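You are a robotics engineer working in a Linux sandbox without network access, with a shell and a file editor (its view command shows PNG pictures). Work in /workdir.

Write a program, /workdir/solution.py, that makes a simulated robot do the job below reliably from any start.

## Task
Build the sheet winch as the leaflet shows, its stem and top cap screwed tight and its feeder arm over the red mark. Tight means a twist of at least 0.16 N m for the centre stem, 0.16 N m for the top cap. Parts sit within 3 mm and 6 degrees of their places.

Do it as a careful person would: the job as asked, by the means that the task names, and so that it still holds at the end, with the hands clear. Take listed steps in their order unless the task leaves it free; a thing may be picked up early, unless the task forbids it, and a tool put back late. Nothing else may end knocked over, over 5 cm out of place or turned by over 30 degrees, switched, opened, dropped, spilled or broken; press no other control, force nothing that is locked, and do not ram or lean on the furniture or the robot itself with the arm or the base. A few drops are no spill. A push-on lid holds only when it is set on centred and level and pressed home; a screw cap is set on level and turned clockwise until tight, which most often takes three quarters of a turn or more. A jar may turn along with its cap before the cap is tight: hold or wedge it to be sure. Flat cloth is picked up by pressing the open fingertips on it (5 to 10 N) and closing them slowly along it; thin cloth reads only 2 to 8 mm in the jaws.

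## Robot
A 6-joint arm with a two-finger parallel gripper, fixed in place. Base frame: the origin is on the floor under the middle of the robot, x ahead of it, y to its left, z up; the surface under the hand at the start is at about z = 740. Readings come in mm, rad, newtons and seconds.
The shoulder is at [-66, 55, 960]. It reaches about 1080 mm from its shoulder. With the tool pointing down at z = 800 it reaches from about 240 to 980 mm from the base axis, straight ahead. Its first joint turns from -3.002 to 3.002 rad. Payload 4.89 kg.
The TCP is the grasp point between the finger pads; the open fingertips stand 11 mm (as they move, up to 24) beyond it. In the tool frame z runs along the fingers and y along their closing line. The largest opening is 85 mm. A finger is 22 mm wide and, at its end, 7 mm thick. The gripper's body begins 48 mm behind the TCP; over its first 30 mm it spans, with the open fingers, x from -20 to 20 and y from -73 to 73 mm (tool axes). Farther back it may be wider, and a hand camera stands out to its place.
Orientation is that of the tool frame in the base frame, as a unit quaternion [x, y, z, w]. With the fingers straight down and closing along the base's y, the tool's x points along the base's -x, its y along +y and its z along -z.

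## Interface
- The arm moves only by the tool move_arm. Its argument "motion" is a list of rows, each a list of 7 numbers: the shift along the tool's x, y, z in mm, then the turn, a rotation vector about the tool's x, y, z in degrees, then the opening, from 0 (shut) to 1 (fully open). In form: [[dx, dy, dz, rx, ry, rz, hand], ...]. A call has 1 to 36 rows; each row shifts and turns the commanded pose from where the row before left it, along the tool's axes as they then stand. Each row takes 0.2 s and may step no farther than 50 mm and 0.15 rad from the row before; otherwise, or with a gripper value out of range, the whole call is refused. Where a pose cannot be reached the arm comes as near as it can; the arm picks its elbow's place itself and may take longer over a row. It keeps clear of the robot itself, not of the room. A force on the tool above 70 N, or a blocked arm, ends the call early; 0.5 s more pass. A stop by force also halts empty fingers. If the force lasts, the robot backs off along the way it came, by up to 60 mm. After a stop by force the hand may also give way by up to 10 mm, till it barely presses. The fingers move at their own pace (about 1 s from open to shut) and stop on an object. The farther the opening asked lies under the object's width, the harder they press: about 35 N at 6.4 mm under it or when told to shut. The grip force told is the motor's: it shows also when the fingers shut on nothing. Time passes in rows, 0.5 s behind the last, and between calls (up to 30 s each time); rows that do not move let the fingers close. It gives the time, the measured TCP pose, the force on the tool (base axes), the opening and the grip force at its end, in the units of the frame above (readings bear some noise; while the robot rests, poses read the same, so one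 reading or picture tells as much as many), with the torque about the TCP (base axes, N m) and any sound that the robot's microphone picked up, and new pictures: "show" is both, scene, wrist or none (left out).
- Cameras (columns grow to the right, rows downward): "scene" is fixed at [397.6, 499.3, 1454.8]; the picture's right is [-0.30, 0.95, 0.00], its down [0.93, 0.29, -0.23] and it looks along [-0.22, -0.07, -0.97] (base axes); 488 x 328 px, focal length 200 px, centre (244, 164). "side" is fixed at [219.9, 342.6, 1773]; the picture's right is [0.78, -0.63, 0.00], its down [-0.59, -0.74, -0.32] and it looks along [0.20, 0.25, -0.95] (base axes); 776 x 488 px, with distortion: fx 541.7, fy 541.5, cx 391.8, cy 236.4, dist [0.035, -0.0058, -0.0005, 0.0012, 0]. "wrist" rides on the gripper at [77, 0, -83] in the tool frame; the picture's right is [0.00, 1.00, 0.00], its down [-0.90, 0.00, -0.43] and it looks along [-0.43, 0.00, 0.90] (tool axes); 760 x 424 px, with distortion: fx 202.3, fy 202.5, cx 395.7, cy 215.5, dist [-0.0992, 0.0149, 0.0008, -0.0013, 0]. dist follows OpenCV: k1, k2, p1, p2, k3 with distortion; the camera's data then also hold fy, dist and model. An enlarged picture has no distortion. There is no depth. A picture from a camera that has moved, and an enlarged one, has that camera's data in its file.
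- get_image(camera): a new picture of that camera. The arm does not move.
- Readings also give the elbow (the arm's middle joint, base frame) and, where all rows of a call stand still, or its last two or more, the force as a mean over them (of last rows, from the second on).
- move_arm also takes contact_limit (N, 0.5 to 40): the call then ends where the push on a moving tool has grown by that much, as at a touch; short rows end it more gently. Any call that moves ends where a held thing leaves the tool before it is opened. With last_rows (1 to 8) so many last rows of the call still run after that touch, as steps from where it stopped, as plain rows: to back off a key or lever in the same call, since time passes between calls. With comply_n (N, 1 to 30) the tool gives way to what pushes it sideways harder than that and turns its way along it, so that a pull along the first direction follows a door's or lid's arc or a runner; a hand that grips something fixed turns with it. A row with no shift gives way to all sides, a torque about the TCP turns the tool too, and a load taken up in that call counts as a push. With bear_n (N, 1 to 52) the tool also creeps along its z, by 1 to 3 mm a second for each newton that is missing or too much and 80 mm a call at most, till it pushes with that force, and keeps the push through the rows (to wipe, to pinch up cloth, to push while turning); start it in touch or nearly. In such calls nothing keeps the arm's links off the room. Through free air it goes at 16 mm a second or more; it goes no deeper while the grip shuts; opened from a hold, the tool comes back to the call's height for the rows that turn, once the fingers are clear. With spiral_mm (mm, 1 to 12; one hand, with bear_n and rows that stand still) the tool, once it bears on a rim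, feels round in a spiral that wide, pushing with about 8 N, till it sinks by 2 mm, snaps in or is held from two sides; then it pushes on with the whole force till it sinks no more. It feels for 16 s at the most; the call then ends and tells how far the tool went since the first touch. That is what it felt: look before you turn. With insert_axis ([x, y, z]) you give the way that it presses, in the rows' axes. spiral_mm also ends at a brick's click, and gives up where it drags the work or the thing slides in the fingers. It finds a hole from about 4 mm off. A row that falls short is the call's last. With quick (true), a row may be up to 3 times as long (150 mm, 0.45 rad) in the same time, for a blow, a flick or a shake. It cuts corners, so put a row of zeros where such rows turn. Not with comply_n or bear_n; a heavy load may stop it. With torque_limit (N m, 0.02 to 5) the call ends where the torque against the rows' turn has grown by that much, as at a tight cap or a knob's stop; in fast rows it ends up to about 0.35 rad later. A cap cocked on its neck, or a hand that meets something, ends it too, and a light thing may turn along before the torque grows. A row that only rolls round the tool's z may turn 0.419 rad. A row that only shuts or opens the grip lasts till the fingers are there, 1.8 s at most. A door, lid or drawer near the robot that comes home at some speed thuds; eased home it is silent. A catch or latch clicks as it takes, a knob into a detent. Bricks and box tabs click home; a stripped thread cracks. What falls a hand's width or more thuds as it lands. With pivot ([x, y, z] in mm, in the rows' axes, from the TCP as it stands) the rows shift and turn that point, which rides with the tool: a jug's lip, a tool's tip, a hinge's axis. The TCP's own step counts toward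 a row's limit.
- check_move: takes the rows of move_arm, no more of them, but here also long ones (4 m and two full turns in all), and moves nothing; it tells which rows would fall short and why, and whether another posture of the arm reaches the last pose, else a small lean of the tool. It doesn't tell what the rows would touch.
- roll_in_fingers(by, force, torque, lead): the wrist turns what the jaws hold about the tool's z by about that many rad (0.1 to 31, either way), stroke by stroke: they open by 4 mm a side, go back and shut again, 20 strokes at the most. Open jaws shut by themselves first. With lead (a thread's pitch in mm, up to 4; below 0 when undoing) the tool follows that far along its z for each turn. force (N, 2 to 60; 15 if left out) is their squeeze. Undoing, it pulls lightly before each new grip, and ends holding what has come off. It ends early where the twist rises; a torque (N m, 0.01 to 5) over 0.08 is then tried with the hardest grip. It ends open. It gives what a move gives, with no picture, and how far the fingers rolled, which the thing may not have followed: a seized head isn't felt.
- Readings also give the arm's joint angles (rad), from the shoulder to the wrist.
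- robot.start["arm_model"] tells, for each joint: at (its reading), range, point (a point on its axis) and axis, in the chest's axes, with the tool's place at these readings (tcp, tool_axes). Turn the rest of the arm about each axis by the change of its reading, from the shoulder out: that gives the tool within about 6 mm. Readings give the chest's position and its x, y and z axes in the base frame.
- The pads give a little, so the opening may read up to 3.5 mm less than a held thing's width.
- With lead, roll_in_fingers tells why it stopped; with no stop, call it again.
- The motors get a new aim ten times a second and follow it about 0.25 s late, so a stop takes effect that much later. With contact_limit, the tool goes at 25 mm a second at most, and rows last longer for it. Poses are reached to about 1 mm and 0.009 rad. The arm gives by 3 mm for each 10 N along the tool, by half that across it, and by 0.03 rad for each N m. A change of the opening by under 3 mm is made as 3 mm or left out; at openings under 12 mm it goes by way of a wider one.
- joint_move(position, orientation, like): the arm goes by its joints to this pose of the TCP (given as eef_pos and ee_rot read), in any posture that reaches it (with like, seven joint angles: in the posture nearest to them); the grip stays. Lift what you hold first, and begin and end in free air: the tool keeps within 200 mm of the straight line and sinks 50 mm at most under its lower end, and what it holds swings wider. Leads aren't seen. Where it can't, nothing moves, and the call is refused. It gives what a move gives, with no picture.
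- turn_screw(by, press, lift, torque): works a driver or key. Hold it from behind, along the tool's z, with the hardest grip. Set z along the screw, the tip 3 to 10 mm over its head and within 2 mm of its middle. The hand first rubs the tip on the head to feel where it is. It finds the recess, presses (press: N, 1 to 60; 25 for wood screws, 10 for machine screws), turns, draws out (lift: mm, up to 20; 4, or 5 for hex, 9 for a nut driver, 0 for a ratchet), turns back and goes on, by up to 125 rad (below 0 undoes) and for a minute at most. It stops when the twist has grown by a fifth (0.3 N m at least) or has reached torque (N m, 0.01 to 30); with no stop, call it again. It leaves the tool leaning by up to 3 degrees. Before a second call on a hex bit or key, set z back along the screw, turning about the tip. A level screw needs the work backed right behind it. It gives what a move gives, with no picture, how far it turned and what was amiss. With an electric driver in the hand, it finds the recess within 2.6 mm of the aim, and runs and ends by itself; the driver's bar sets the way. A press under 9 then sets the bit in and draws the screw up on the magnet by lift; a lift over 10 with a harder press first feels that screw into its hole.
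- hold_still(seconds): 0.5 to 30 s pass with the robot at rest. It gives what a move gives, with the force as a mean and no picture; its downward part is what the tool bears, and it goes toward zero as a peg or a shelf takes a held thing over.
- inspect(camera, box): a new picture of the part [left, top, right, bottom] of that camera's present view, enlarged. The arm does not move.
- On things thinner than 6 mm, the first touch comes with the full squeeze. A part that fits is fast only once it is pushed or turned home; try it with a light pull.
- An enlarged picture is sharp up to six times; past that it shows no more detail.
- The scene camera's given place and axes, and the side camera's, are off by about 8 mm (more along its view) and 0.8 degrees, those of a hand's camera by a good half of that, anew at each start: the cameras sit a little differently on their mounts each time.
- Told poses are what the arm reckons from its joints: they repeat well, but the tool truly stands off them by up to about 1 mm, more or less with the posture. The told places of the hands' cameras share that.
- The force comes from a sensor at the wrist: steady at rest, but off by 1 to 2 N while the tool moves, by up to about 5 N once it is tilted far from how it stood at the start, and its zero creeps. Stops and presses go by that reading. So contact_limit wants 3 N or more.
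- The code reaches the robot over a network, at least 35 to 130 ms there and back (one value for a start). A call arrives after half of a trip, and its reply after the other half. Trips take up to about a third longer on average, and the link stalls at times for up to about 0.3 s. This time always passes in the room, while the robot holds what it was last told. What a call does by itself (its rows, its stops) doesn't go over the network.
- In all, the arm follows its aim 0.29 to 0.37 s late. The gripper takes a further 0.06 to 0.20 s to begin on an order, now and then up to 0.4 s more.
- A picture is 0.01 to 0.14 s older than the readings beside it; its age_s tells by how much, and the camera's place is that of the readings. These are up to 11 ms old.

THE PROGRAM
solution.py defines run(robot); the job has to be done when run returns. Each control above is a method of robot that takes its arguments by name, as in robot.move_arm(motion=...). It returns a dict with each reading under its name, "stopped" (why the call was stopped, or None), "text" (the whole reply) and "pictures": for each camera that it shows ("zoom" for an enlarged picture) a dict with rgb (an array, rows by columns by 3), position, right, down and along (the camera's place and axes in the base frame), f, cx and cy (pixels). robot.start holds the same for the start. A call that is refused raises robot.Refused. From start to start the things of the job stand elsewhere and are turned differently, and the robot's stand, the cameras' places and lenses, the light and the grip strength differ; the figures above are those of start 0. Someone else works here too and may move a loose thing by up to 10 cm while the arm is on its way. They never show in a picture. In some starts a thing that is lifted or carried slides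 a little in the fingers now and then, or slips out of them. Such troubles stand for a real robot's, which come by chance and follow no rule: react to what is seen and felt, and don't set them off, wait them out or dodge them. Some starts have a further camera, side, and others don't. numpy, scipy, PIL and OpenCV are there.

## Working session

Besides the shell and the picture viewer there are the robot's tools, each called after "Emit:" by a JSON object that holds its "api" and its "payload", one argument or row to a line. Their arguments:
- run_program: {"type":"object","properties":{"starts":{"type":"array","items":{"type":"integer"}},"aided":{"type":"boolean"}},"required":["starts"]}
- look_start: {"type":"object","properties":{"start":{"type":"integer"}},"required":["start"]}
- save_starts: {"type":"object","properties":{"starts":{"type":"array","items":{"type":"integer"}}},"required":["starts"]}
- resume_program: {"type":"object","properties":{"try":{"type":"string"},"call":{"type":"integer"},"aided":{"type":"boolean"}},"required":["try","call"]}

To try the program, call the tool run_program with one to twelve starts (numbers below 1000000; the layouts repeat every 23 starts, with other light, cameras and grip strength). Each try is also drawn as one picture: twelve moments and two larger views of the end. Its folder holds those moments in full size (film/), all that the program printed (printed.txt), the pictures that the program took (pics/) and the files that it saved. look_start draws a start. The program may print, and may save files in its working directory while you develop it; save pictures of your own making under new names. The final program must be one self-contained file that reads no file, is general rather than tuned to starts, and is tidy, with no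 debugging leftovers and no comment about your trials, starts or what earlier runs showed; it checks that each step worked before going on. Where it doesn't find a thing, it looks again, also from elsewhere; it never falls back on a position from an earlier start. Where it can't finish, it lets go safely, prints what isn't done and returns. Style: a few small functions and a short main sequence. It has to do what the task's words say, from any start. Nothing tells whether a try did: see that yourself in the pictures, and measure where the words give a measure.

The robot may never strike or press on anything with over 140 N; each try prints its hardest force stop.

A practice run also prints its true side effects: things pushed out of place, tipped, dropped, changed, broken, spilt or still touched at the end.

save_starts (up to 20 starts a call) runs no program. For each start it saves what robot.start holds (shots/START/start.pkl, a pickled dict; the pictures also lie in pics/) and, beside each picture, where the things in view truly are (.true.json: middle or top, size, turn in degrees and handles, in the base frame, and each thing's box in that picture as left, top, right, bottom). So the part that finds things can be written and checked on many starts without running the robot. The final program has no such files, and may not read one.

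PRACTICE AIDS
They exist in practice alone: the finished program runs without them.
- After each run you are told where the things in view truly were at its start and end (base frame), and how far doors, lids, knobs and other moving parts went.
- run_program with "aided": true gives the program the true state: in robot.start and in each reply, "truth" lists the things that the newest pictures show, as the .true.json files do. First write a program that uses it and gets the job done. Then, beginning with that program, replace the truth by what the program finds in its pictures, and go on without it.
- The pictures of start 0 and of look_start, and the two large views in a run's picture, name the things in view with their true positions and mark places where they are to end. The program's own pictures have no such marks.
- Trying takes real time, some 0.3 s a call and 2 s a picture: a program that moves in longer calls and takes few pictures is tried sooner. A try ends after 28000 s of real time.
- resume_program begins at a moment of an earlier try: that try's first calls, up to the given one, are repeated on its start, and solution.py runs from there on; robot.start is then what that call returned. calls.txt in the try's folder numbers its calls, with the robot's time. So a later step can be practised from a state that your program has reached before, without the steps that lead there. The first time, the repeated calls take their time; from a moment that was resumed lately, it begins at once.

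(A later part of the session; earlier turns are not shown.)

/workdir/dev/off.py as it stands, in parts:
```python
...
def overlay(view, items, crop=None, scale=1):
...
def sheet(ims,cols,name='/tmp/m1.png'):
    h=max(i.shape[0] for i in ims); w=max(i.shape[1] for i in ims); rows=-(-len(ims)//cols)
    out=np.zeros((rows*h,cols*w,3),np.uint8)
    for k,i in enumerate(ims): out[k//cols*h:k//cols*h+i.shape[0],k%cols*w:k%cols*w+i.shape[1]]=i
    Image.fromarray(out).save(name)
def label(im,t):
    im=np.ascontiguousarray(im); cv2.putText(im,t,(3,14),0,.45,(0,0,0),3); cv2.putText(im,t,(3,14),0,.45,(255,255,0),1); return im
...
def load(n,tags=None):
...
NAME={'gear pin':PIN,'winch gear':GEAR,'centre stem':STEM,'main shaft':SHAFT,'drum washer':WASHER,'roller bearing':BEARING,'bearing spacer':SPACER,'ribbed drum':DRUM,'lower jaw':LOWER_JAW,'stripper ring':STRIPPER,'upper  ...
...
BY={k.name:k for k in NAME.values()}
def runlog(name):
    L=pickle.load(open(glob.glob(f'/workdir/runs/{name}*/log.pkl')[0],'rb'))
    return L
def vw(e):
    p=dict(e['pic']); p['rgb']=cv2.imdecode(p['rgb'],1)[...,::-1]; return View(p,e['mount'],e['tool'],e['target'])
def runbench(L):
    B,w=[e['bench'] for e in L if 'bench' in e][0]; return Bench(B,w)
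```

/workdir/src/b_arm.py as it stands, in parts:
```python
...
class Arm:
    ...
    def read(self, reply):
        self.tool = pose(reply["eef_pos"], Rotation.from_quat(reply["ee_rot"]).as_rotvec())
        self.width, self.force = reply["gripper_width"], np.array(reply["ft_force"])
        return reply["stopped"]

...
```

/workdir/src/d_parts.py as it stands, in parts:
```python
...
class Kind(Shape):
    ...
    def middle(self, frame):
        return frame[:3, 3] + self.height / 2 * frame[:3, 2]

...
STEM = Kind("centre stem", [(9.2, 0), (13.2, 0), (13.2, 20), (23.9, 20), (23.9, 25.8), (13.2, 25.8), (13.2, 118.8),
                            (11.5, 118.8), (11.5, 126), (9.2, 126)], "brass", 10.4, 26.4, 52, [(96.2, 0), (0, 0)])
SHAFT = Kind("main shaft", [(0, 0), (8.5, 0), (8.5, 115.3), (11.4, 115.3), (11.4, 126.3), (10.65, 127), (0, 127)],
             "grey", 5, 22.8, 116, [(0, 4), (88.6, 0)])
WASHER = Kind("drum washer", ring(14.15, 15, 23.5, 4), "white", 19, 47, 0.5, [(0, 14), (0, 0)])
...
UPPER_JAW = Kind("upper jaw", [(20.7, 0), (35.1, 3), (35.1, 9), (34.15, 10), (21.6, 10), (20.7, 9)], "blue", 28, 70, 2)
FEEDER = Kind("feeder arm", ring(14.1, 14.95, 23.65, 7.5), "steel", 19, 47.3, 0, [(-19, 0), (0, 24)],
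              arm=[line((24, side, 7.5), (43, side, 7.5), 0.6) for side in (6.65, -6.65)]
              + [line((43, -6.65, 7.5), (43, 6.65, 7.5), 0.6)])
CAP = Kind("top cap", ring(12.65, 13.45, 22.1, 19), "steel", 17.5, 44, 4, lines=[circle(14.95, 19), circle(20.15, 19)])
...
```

Emit:
{"api": "run_program", "payload": {
  "starts": [0,1,2,3,4,5,7,9],
  "aided": true
}}

```text
start 0: the program ran to its end; ended at 559 s after 352 calls; force stops 0; side effects: sheet spacer on the floor; sheet drum was dropped, not set down; sheet stem was dropped, not set down; sheet gear was dropped, not set down; sheet shaft was dropped, not set down; sheet feeder was dropped, not set down; picture: runs/016_start0/film.png
truly, at the start (base frame, mm): gear pin middle [430.0, 892.0, 754.0], turned -103.0 degrees; winch gear middle [230.0, 557.0, 747.0], turned -134.0 degrees; gear pin middle [352.0, 534.0, 754.0], turned 144.0 degrees; winch gear middle [322.0, 776.0, 747.0], turned -45.0 degrees; main shaft middle [266.0, 921.0, 807.0], turned -36.0 degrees; drum washer middle [243.0, 729.0, 756.0], turned -36.0 degrees; roller bearing middle [179.0, 837.0, 750.0], turned -171.0 degrees; roller bearing middle [191.0, 621.0, 750.0], turned 74.0 degrees; bearing spacer middle [96.0, 905.0, 746.0], turned 125.0 degrees; ribbed drum middle [615.0, 323.0, 795.0], turned -33.0 degrees; lower jaw middle [501.0, 470.0, 744.0], turned -175.0 degrees; stripper ring middle [644.0, 524.0, 743.0], turned -140.0 degrees; upper jaw middle [481.0, 818.0, 745.0], turned -38.0 degrees; feeder arm middle [379.0, 400.0, 744.0], turned 132.0 degrees; centre stem middle [245.0, 812.0, 760.0], turned 145.0 degrees; top cap middle [310.0, 495.0, 749.0], turned -178.0 degrees
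truly, at the end (base frame, mm): gear pin middle [338.0, 882.0, 764.0], turned -99.0 degrees; winch gear middle [295.0, 528.0, 754.0], turned -71.0 degrees; gear pin middle [504.0, 737.0, 746.0], turned 137.0 degrees; winch gear middle [357.0, 718.0, 769.0], turned -56.0 degrees; main shaft middle [301.0, 744.0, 754.0], turned -5.0 degrees; drum washer middle [180.0, 723.0, 742.0], turned 18.0 degrees; roller bearing middle [263.0, 864.0, 759.0], turned 77.0 degrees; roller bearing middle [265.0, 678.0, 755.0], turned 51.0 degrees; bearing spacer middle [314.0, 1089.0, 18.0], turned 154.0 degrees; ribbed drum middle [599.0, 478.0, 777.0], turned 98.0 degrees; lower jaw middle [437.0, 564.0, 744.0], turned -160.0 degrees; stripper ring middle [647.0, 527.0, 743.0], turned -138.0 degrees; upper jaw middle [432.0, 752.0, 750.0], turned -40.0 degrees; feeder arm middle [268.0, 357.0, 760.0], turned -173.0 degrees; centre stem middle [222.0, 700.0, 768.0], turned 110.0 degrees; top cap middle [310.0, 493.0, 749.0], turned -179.0 degrees
end 0

start 1: the program ran to its end; ended at 571 s after 380 calls; force stops 0; side effects: sheet gear was dropped, not set down; sheet drum was dropped, not set down; sheet stem was dropped, not set down; sheet gear was dropped, not set down; sheet feeder was dropped, not set down; sheet shaft was dropped, not set down; picture: runs/016_start1/film.png
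truly, at the start (base frame, mm): gear pin middle [432.0, 598.0, 754.0], turned 60.0 degrees; winch gear middle [309.0, 403.0, 747.0], turned 104.0 degrees; gear pin middle [309.0, 605.0, 754.0], turned -97.0 degrees; winch gear middle [370.0, 441.0, 747.0], turned 71.0 degrees; main shaft middle [347.0, 770.0, 807.0], turned -69.0 degrees; drum washer middle [341.0, 545.0, 756.0], turned -37.0 degrees; roller bearing middle [250.0, 699.0, 750.0], turned -46.0 degrees; roller bearing middle [265.0, 578.0, 750.0], turned -56.0 degrees; bearing spacer middle [198.0, 554.0, 746.0], turned 49.0 degrees; ribbed drum middle [908.0, 442.0, 795.0], turned -15.0 degrees; lower jaw middle [658.0, 303.0, 744.0], turned -153.0 degrees; stripper ring middle [587.0, 210.0, 743.0], turned 91.0 degrees; upper jaw middle [474.0, 283.0, 745.0], turned -75.0 degrees; feeder arm middle [597.0, 560.0, 744.0], turned 7.0 degrees; centre stem middle [353.0, 917.0, 760.0], turned -37.0 degrees; top cap middle [431.0, 366.0, 749.0], turned 49.0 degrees
truly, at the end (base frame, mm): gear pin middle [396.0, 669.0, 772.0], turned 34.0 degrees; winch gear middle [388.0, 556.0, 754.0], turned 63.0 degrees; gear pin middle [391.0, 598.0, 746.0], turned 133.0 degrees; winch gear middle [305.0, 352.0, 747.0], turned 89.0 degrees; main shaft middle [370.0, 816.0, 750.0], turned -142.0 degrees; drum washer middle [446.0, 611.0, 742.0], turned 129.0 degrees; roller bearing middle [297.0, 686.0, 750.0], turned 88.0 degrees; roller bearing middle [180.0, 510.0, 759.0], turned 156.0 degrees; bearing spacer middle [276.0, 540.0, 746.0], turned -105.0 degrees; ribbed drum middle [778.0, 455.0, 795.0], turned -13.0 degrees; lower jaw middle [610.0, 348.0, 744.0], turned -145.0 degrees; stripper ring middle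 [529.0, 405.0, 748.0], turned 138.0 degrees; upper jaw middle [484.0, 386.0, 753.0], turned -145.0 degrees; feeder arm middle [452.0, 817.0, 754.0], turned 25.0 degrees; centre stem middle [412.0, 732.0, 769.0], turned 56.0 degrees; top cap middle [432.0, 361.0, 749.0], turned 47.0 degrees
end 0

start 2: the program ran to its end; ended at 541 s after 343 calls; force stops 0; side effects: sheet shaft was dropped, not set down; sheet drum was dropped, not set down; sheet feeder was dropped, not set down; sheet gear was dropped, not set down; sheet gear was dropped, not set down; picture: runs/016_start2/film.png
truly, at the start (base frame, mm): gear pin middle [430.0, 691.0, 754.0], turned 13.0 degrees; winch gear middle [449.0, 362.0, 747.0], turned 73.0 degrees; gear pin middle [411.0, 480.0, 754.0], turned 51.0 degrees; winch gear middle [237.0, 603.0, 747.0], turned -34.0 degrees; main shaft middle [431.0, 853.0, 807.0], turned -61.0 degrees; drum washer middle [339.0, 633.0, 756.0], turned -40.0 degrees; roller bearing middle [284.0, 528.0, 750.0], turned 179.0 degrees; roller bearing middle [284.0, 812.0, 750.0], turned 27.0 degrees; bearing spacer middle [367.0, 710.0, 746.0], turned 175.0 degrees; ribbed drum middle [861.0, 457.0, 795.0], turned 23.0 degrees; lower jaw middle [328.0, 450.0, 744.0], turned 43.0 degrees; stripper ring middle [572.0, 437.0, 743.0], turned -106.0 degrees; upper jaw middle [632.0, 601.0, 745.0], turned -83.0 degrees; feeder arm middle [522.0, 293.0, 744.0], turned -149.0 degrees; centre stem middle [158.0, 764.0, 760.0], turned 116.0 degrees; top cap middle [778.0, 287.0, 749.0], turned 71.0 degrees
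truly, at the end (base frame, mm): gear pin middle [418.0, 651.0, 746.0], turned -133.0 degrees; winch gear middle [452.0, 450.0, 754.0], turned 95.0 degrees; gear pin middle [397.0, 341.0, 746.0], turned -137.0 degrees; winch gear middle [243.0, 618.0, 747.0], turned 161.0 degrees; main shaft middle [360.0, 810.0, 750.0], turned -13.0 degrees; drum washer middle [379.0, 660.0, 745.0], turned -67.0 degrees; roller bearing middle [381.0, 512.0, 750.0], turned -13.0 degrees; roller bearing middle [262.0, 799.0, 750.0], turned 40.0 degrees; bearing spacer middle [388.0, 690.0, 749.0], turned 166.0 degrees; ribbed drum middle [632.0, 498.0, 795.0], turned 36.0 degrees; lower jaw middle [344.0, 460.0, 744.0], turned 45.0 degrees; stripper ring middle [557.0, 471.0, 743.0], turned -112.0 degrees; upper jaw middle [561.0, 781.0, 745.0], turned -139.0 degrees; feeder arm middle [693.0, 301.0, 754.0], turned -52.0 degrees; centre stem middle [158.0, 764.0, 760.0], turned 116.0 degrees; top cap middle [849.0, 447.0, 749.0], turned 45.0 degrees
end 0

start 3: the program ran to its end; ended at 580 s after 383 calls; force stops 0; side effects: sheet shaft was dropped, not set down; sheet stem was dropped, not set down; sheet gear was dropped, not set down; sheet feeder was dropped, not set down; sheet gear was dropped, not set down; sheet drum was dropped, not set down; picture: runs/016_start3/film.png
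truly, at the start (base frame, mm): gear pin middle [518.0, 464.0, 754.0], turned -133.0 degrees; winch gear middle [259.0, 939.0, 747.0], turned -18.0 degrees; gear pin middle [287.0, 794.0, 754.0], turned -76.0 degrees; winch gear middle [177.0, 485.0, 747.0], turned 35.0 degrees; main shaft middle [192.0, 696.0, 807.0], turned -50.0 degrees; drum washer middle [174.0, 575.0, 756.0], turned -70.0 degrees; roller bearing middle [95.0, 549.0, 750.0], turned 62.0 degrees; roller bearing middle [6.0, 624.0, 750.0], turned 127.0 degrees; bearing spacer middle [485.0, 557.0, 746.0], turned -28.0 degrees; ribbed drum middle [719.0, 317.0, 795.0], turned -140.0 degrees; lower jaw middle [583.0, 207.0, 744.0], turned 100.0 degrees; stripper ring middle [570.0, 58.0, 743.0], turned -148.0 degrees; upper jaw middle [498.0, 322.0, 745.0], turned 76.0 degrees; feeder arm middle [251.0, 516.0, 748.0], turned -120.0 degrees; centre stem middle [69.0, 860.0, 760.0], turned -65.0 degrees; top cap middle [361.0, 672.0, 749.0], turned -33.0 degrees
truly, at the end (base frame, mm): gear pin middle [481.0, 360.0, 746.0], turned -61.0 degrees; winch gear middle [270.0, 890.0, 747.0], turned -17.0 degrees; gear pin middle [302.0, 689.0, 746.0], turned -32.0 degrees; winch gear middle [316.0, 495.0, 769.0], turned 12.0 degrees; main shaft middle [352.0, 603.0, 756.0], turned -95.0 degrees; drum washer middle [224.0, 582.0, 742.0], turned 170.0 degrees; roller bearing middle [199.0, 537.0, 750.0], turned 68.0 degrees; roller bearing middle [192.0, 623.0, 759.0], turned 133.0 degrees; bearing spacer middle [441.0, 557.0, 746.0], turned 158.0 degrees; ribbed drum middle [639.0, 363.0, 795.0], turned -130.0 degrees; lower jaw middle [529.0, 289.0, 751.0], turned 108.0 degrees; stripper ring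 middle [539.0, 144.0, 743.0], turned -142.0 degrees; upper jaw middle [498.0, 322.0, 745.0], turned 76.0 degrees; feeder arm middle [766.0, 549.0, 744.0], turned 102.0 degrees; centre stem middle [136.0, 738.0, 767.0], turned -124.0 degrees; top cap middle [341.0, 629.0, 761.0], turned -34.0 degrees
end 0

start 4: the program ran to its end; ended at 547 s after 344 calls; force stops 0; side effects: sheet jaw top on the floor; sheet drum was dropped, not set down; sheet stem was dropped, not set down; sheet gear was dropped, not set down; sheet shaft was dropped, not set down; sheet feeder was dropped, not set down; picture: runs/016_start4/film.png
truly, at the start (base frame, mm): gear pin middle [574.0, 576.0, 754.0], turned -103.0 degrees; winch gear middle [571.0, 379.0, 747.0], turned 121.0 degrees; gear pin middle [208.0, 747.0, 754.0], turned 18.0 degrees; winch gear middle [322.0, 631.0, 747.0], turned -28.0 degrees; main shaft middle [371.0, 771.0, 807.0], turned -57.0 degrees; drum washer middle [238.0, 617.0, 756.0], turned -10.0 degrees; roller bearing middle [158.0, 478.0, 750.0], turned -115.0 degrees; roller bearing middle [511.0, 643.0, 750.0], turned -26.0 degrees; bearing spacer middle [116.0, 656.0, 746.0], turned 146.0 degrees; ribbed drum middle [723.0, 283.0, 795.0], turned 50.0 degrees; lower jaw middle [536.0, 130.0, 744.0], turned 16.0 degrees; stripper ring middle [676.0, 118.0, 743.0], turned -121.0 degrees; upper jaw middle [260.0, 407.0, 745.0], turned -45.0 degrees; feeder arm middle [481.0, 342.0, 744.0], turned -159.0 degrees; centre stem middle [123.0, 772.0, 760.0], turned -91.0 degrees; top cap middle [743.0, 412.0, 749.0], turned -171.0 degrees
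truly, at the end (base frame, mm): gear pin middle [574.0, 576.0, 754.0], turned -103.0 degrees; winch gear middle [514.0, 416.0, 747.0], turned 129.0 degrees; gear pin middle [322.0, 542.0, 746.0], turned 49.0 degrees; winch gear middle [392.0, 665.0, 747.0], turned -68.0 degrees; main shaft middle [316.0, 689.0, 750.0], turned -60.0 degrees; drum washer middle [248.0, 624.0, 750.0], turned -18.0 degrees; roller bearing middle [289.0, 519.0, 750.0], turned -120.0 degrees; roller bearing middle [565.0, 633.0, 750.0], turned 72.0 degrees; bearing spacer middle [331.0, 666.0, 746.0], turned 109.0 degrees; ribbed drum middle [532.0, 406.0, 795.0], turned 65.0 degrees; lower jaw middle [535.0, 39.0, 744.0], turned 16.0 degrees; stripper ring middle [560.0, 296.0, 743.0], turned 173.0 degrees; upper jaw middle [-1275.0, 633.0, 35.0], turned 163.0 degrees; feeder arm middle [432.0, 291.0, 754.0], turned -146.0 degrees; centre stem middle [-109.0, 536.0, 753.0], turned -49.0 degrees; top cap middle [621.0, 592.0, 749.0], turned 172.0 degrees
end 0

start 5: the program ran to its end; ended at 540 s after 350 calls; force stops 0; side effects: sheet gear was dropped, not set down; sheet stem was dropped, not set down; sheet shaft was dropped, not set down; sheet drum was dropped, not set down; picture: runs/016_start5/film.png
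truly, at the start (base frame, mm): gear pin middle [455.0, 597.0, 754.0], turned -99.0 degrees; winch gear middle [208.0, 983.0, 747.0], turned 121.0 degrees; gear pin middle [265.0, 777.0, 754.0], turned -93.0 degrees; winch gear middle [5.0, 869.0, 747.0], turned 134.0 degrees; main shaft middle [252.0, 890.0, 807.0], turned -50.0 degrees; drum washer middle [232.0, 703.0, 756.0], turned -42.0 degrees; roller bearing middle [45.0, 790.0, 750.0], turned -41.0 degrees; roller bearing middle [81.0, 515.0, 750.0], turned -52.0 degrees; bearing spacer middle [110.0, 664.0, 746.0], turned 155.0 degrees; ribbed drum middle [629.0, 455.0, 795.0], turned 111.0 degrees; lower jaw middle [398.0, 293.0, 744.0], turned -2.0 degrees; stripper ring middle [538.0, 233.0, 743.0], turned -6.0 degrees; upper jaw middle [263.0, 419.0, 745.0], turned 28.0 degrees; feeder arm middle [518.0, 389.0, 744.0], turned -59.0 degrees; centre stem middle [13.0, 953.0, 760.0], turned -130.0 degrees; top cap middle [436.0, 689.0, 749.0], turned -66.0 degrees
truly, at the end (base frame, mm): gear pin middle [521.0, 588.0, 746.0], turned -8.0 degrees; winch gear middle [183.0, 978.0, 754.0], turned 71.0 degrees; gear pin middle [372.0, 780.0, 746.0], turned 48.0 degrees; winch gear middle [186.0, 758.0, 747.0], turned 166.0 degrees; main shaft middle [270.0, 780.0, 751.0], turned -113.0 degrees; drum washer middle [214.0, 794.0, 742.0], turned 137.0 degrees; roller bearing middle [220.0, 858.0, 750.0], turned 22.0 degrees; roller bearing middle [162.0, 552.0, 750.0], turned 92.0 degrees; bearing spacer middle [99.0, 657.0, 746.0], turned 158.0 degrees; ribbed drum middle [578.0, 474.0, 807.0], turned 117.0 degrees; lower jaw middle [367.0, 393.0, 744.0], turned 11.0 degrees; stripper ring middle [537.0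, 242.0, 743.0], turned -5.0 degrees; upper jaw middle [278.0, 500.0, 751.0], turned 19.0 degrees; feeder arm middle [518.0, 389.0, 744.0], turned -59.0 degrees; centre stem middle [112.0, 724.0, 760.0], turned 57.0 degrees; top cap middle [457.0, 701.0, 749.0], turned -53.0 degrees
end 0

start 7: the program ran to its end; ended at 464 s after 292 calls; force stops 0; side effects: sheet shaft was dropped, not set down; sheet gear was dropped, not set down; sheet drum was dropped, not set down; sheet gear was dropped, not set down; sheet feeder was dropped, not set down; sheet stem was dropped, not set down; picture: runs/016_start7/film.png
truly, at the start (base frame, mm): gear pin middle [485.0, 656.0, 754.0], turned -155.0 degrees; winch gear middle [307.0, 443.0, 747.0], turned -44.0 degrees; gear pin middle [256.0, 400.0, 754.0], turned -52.0 degrees; winch gear middle [142.0, 438.0, 747.0], turned 59.0 degrees; main shaft middle [355.0, 720.0, 807.0], turned -44.0 degrees; drum washer middle [263.0, 522.0, 756.0], turned -54.0 degrees; roller bearing middle [111.0, 740.0, 750.0], turned -55.0 degrees; roller bearing middle [358.0, 907.0, 750.0], turned -84.0 degrees; bearing spacer middle [434.0, 754.0, 746.0], turned -151.0 degrees; ribbed drum middle [836.0, 328.0, 795.0], turned -116.0 degrees; lower jaw middle [582.0, 138.0, 744.0], turned 6.0 degrees; stripper ring middle [545.0, 299.0, 743.0], turned -55.0 degrees; upper jaw middle [369.0, 340.0, 745.0], turned 6.0 degrees; feeder arm middle [473.0, 234.0, 744.0], turned 64.0 degrees; centre stem middle [312.0, 544.0, 760.0], turned 25.0 degrees; top cap middle [608.0, 474.0, 749.0], turned -88.0 degrees
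truly, at the end (base frame, mm): 
end 0

start 9: the program ran to its end; ended at 563 s after 365 calls; force stops 0; side effects: sheet gear on the floor; sheet stem was dropped, not set down; sheet shaft was dropped, not set down; sheet drum was dropped, not set down; sheet gear was dropped, not set down; sheet gear was dropped, not set down; picture: runs/016_start9/film.png
truly, at the start (base frame, mm): gear pin middle [672.0, 548.0, 754.0], turned 113.0 degrees; winch gear middle [634.0, 401.0, 747.0], turned -109.0 degrees; gear pin middle [741.0, 206.0, 754.0], turned 7.0 degrees; winch gear middle [582.0, 496.0, 747.0], turned -170.0 degrees; main shaft middle [715.0, 367.0, 807.0], turned -82.0 degrees; drum washer middle [535.0, 262.0, 756.0], turned -71.0 degrees; roller bearing middle [750.0, 574.0, 750.0], turned 54.0 degrees; roller bearing middle [616.0, 330.0, 750.0], turned -165.0 degrees; bearing spacer middle [433.0, 59.0, 746.0], turned 118.0 degrees; ribbed drum middle [818.0, -253.0, 795.0], turned 115.0 degrees; lower jaw middle [556.0, -87.0, 744.0], turned 50.0 degrees; stripper ring middle [574.0, -233.0, 743.0], turned -99.0 degrees; upper jaw middle [399.0, -283.0, 745.0], turned -17.0 degrees; feeder arm middle [649.0, 47.0, 748.0], turned 97.0 degrees; centre stem middle [580.0, 421.0, 760.0], turned -69.0 degrees; top cap middle [459.0, -20.0, 749.0], turned 52.0 degrees
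truly, at the end (base frame, mm): gear pin middle [646.0, 402.0, 746.0], turned 74.0 degrees; winch gear middle [474.0, 785.0, 754.0], turned 99.0 degrees; gear pin middle [677.0, 315.0, 746.0], turned 169.0 degrees; winch gear middle [79.0, 446.0, 7.0], turned 175.0 degrees; main shaft middle [659.0, 251.0, 803.0], turned -107.0 degrees; drum washer middle [567.0, 243.0, 751.0], turned 130.0 degrees; roller bearing middle [750.0, 574.0, 750.0], turned 54.0 degrees; roller bearing middle [605.0, 263.0, 750.0], turned -135.0 degrees; bearing spacer middle [483.0, -234.0, 758.0], turned -142.0 degrees; ribbed drum middle [810.0, -182.0, 795.0], turned 116.0 degrees; lower jaw middle [553.0, -69.0, 744.0], turned 54.0 degrees; stripper ring middle [602.0, -135.0, 743.0], turned -89.0 degrees; upper jaw middle [601.0, -33.0, 750.0], turned -130.0 degrees; feeder arm middle [428.0, 20.0, 744.0], turned -72.0 degrees; centre stem middle [618.0, 351.0, 760.0], turned -57.0 degrees; top cap middle [491.0, -15.0, 749.0], turned 46.0 degrees
end 0
```

```bash
cd /workdir; du -sh runs; df -h /workdir | tail -1; rm -rf runs/016_*/pics; grep -h -E 'exc|no plan|moved|TROUBLE' runs/016_*/log.txt | cut -c15-120 | sort | uniq -c | sort -rn | head -20; cat > dev/t19.py <<'E'
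exec(open('dev/off.py').read())
import collections
S=collections.defaultdict(list)
for n in (0,1,2,3,4,5,7,9):
    L=runlog(f'016_start{n}')
    for e in L:
        if 'drop' in e:
            name,F,T=e['drop']; k=BY[name]; c=[t for t in T if NAME.get(t['name']) is k]
            if not c: S[name].append('gone'); continue
            t=min(c,key=lambda t:np.hypot(*(k.middle(F)-t['centre'])[:2]))
            S[name].append(f"{t['tilt']}°/{np.hypot(*(k.middle(F)-t['centre'])[:2]):.0f}/z{t['centre'][2]-740:.0f}")
for k,v in S.items(): print(k,*v)
E
python dev/t19.py
```

```text
1.9G	runs
/dev/vda        252G  3.5G   78G   5% /
      3 moved drum washer
      3 moved bearing
      2 exc Trouble('the fingers met something above the upper jaw')
      2 exc Trouble('the arm was stopped on its way')
      2 !! TROUBLE the fingers met something above the upper jaw
      2 !! TROUBLE the arm was stopped on its way
      1 no plan centre stem
      1 moved upper jaw
      1 moved top cap
      1 moved stripper ring
      1 moved red spacer
      1 moved gear pin
      1 exc Trouble('the lower jaw is not where it was')
      1 exc Trouble('the fingers met something above the top cap')
      1 exc Trouble('the fingers met something above the stripper ring')
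      1 exc Trouble('the fingers met something above the red spacer')
      1 exc Trouble('the fingers met something above the feeder arm')
      1 exc Trouble('the fingers met something above the drum washer')
      1 !! TROUBLE the lower jaw is not where it was
      1 !! TROUBLE the fingers met something above the top cap
gear pin 90°/186/z6 90°/92/z24 90°/63/z6 90°/33/z6 90°/82/z6 90°/25/z6 90°/142/z6 90°/88/z6 90°/126/z6 90°/44/z6 90°/95/z6 90°/88/z6 90°/91/z6 90°/144/z6 90°/140/z6
gear 0°/7/z29 0°/53/z29 0°/121/z7 90°/80/z14 180°/36/z7 90°/45/z14 0°/20/z29 0°/110/z7 180°/72/z7 0°/74/z7 0°/98/z7 90°/22/z14 90°/94/z22 180°/96/z7 0°/132/z7 90°/97/z14
centre stem 105°/116/z28 82°/134/z29 85°/41/z27 90°/397/z13 96°/52/z20 92°/43/z23 96°/91/z20
main shaft 85°/48/z14 89°/78/z10 89°/85/z10 94°/93/z16 89°/92/z10 88°/83/z11 89°/75/z10 0°/0/z63
bearing 18°/37/z15 18°/74/z15 90°/115/z19 180°/48/z10 0°/83/z10 0°/94/z10 0°/58/z10 0°/183/z10 0°/44/z10 180°/88/z10 0°/151/z10 180°/76/z10 gone
red spacer 90°/402/z-722 180°/13/z6 9°/34/z9 180°/62/z6 0°/147/z6 90°/356/z18
drum 110°/246/z37 0°/0/z55 0°/102/z55 0°/100/z55 0°/86/z55 15°/110/z67 gone 0°/56/z55
lower jaw 0°/87/z4 0°/75/z4 0°/10/z4 12°/58/z11 0°/1/z4 gone 0°/10/z4
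upper jaw 10°/90/z10 166°/106/z13 90°/1686/z-705 12°/38/z11 172°/84/z10
feeder arm 90°/283/z20 180°/291/z14 180°/171/z14 19°/434/z4 180°/162/z14 gone 19°/199/z4
drum washer 180°/93/z2 8°/90/z5 19°/22/z10 158°/134/z11
stripper ring 16°/86/z10 0°/5/z3 0°/57/z3 180°/167/z3 0°/9/z3 0°/63/z3
top cap 0°/163/z9 143°/20/z21 0°/185/z9 180°/122/z9 gone 0°/19/z9
```

```bash
cd /workdir; cat > dev/t20.py <<'E'
exec(open('dev/off.py').read())
D=[]
for n in (0,1,2,3,4,5,7,9):
    L=runlog(f'016_start{n}'); b=runbench(L)
    for i,e in enumerate(L):
        if 'part' in e: D.append(dict(n=n,truth=e['part'],views=L[i-1:i+1],bench=(b.base,b.white)))
pickle.dump(D,open('data/close.pkl','wb')); print(len(D))
ims=[]
for name in ('lower jaw','upper jaw','top cap','feeder arm'):
    for i,d in enumerate(D):
        t=d['truth']
        if t['name']==name and (t['tilt']>60 or sum(1 for x in D[:i] if x['truth']['name']==name)==0):
            for e in d['views']: ims.append(label(overlay(vw(e),[],(np.array(t['centre'],float),42,250),2),f"{i} {name} {t['tilt']}"))
sheet(ims,6); print(len(ims))
E
python dev/t20.py
```

```text
109
22
```

View /tmp/m1.png

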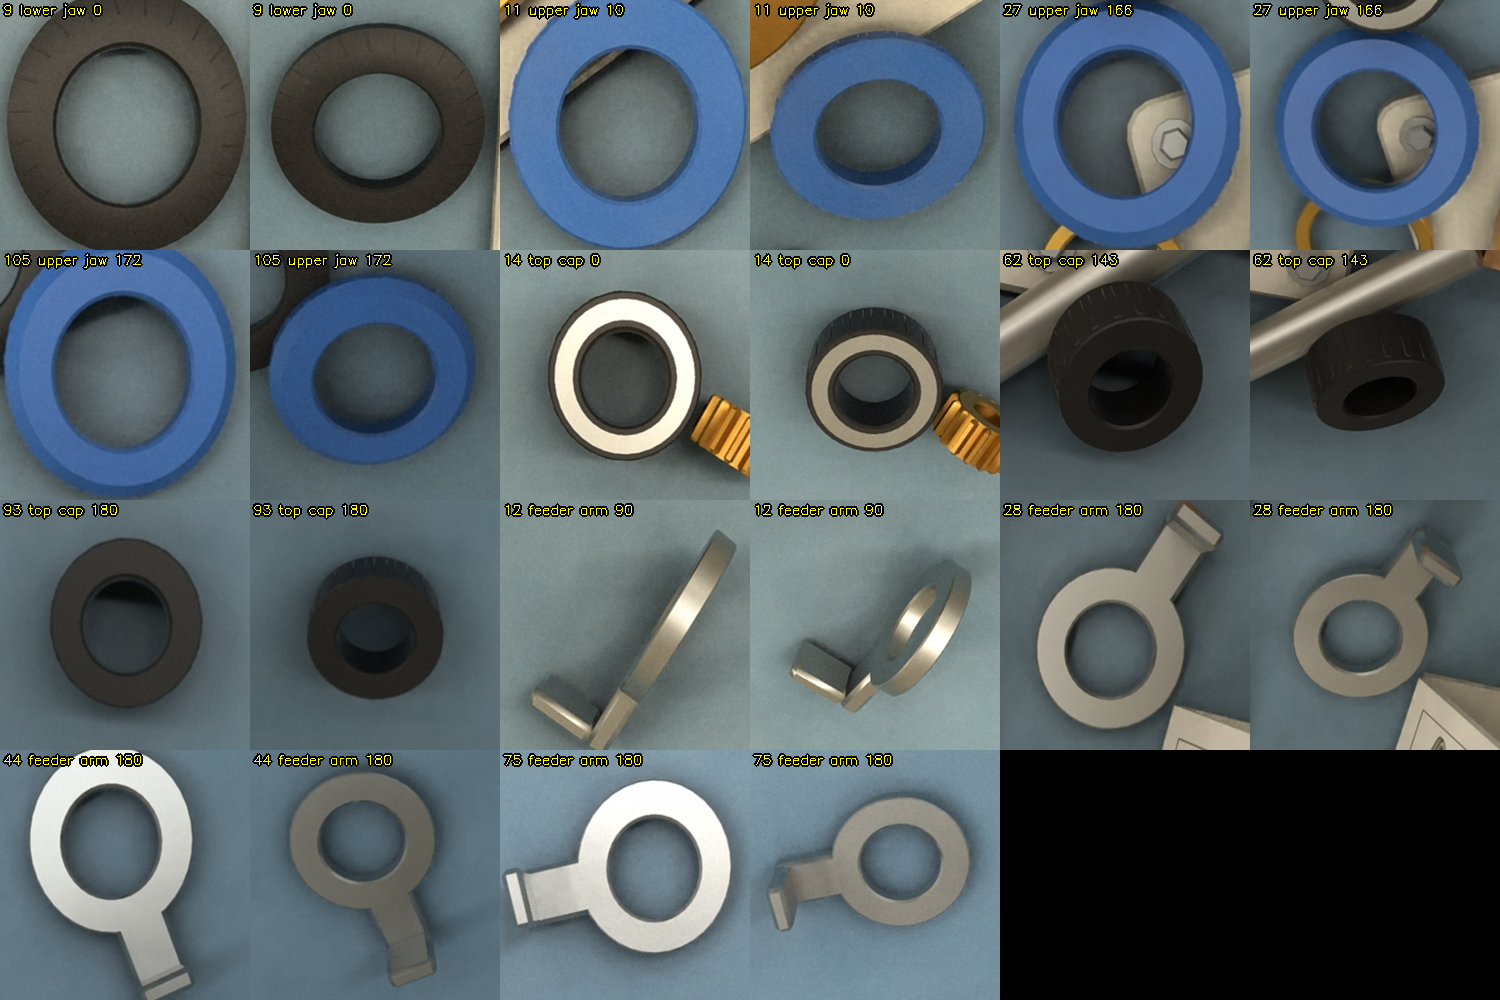

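```bash
cd /workdir; cat > dev/t20.py <<'E'
exec(open('dev/off.py').read())
D=pickle.load(open('data/close.pkl','rb'))
ims=[]; cnt={}
for i,d in enumerate(D):
    t=d['truth']; k=NAME[t['name']]
    if 5<t['tilt']<175 and k not in (CAP,UPPER_JAW,FEEDER):
        cnt[k]=cnt.get(k,0)+1
        if cnt[k]<=(2 if k in(STEM,SHAFT,WASHER) else 3):
            for e in d['views']: ims.append(label(overlay(vw(e),[],(np.array(t['centre'],float),max(k.radius,k.height/2)+14,190),2),f"{i} {k.name} {t['tilt']}"))
sheet(ims,8); print(len(ims))
E
python dev/t20.py
```

```text
42
```

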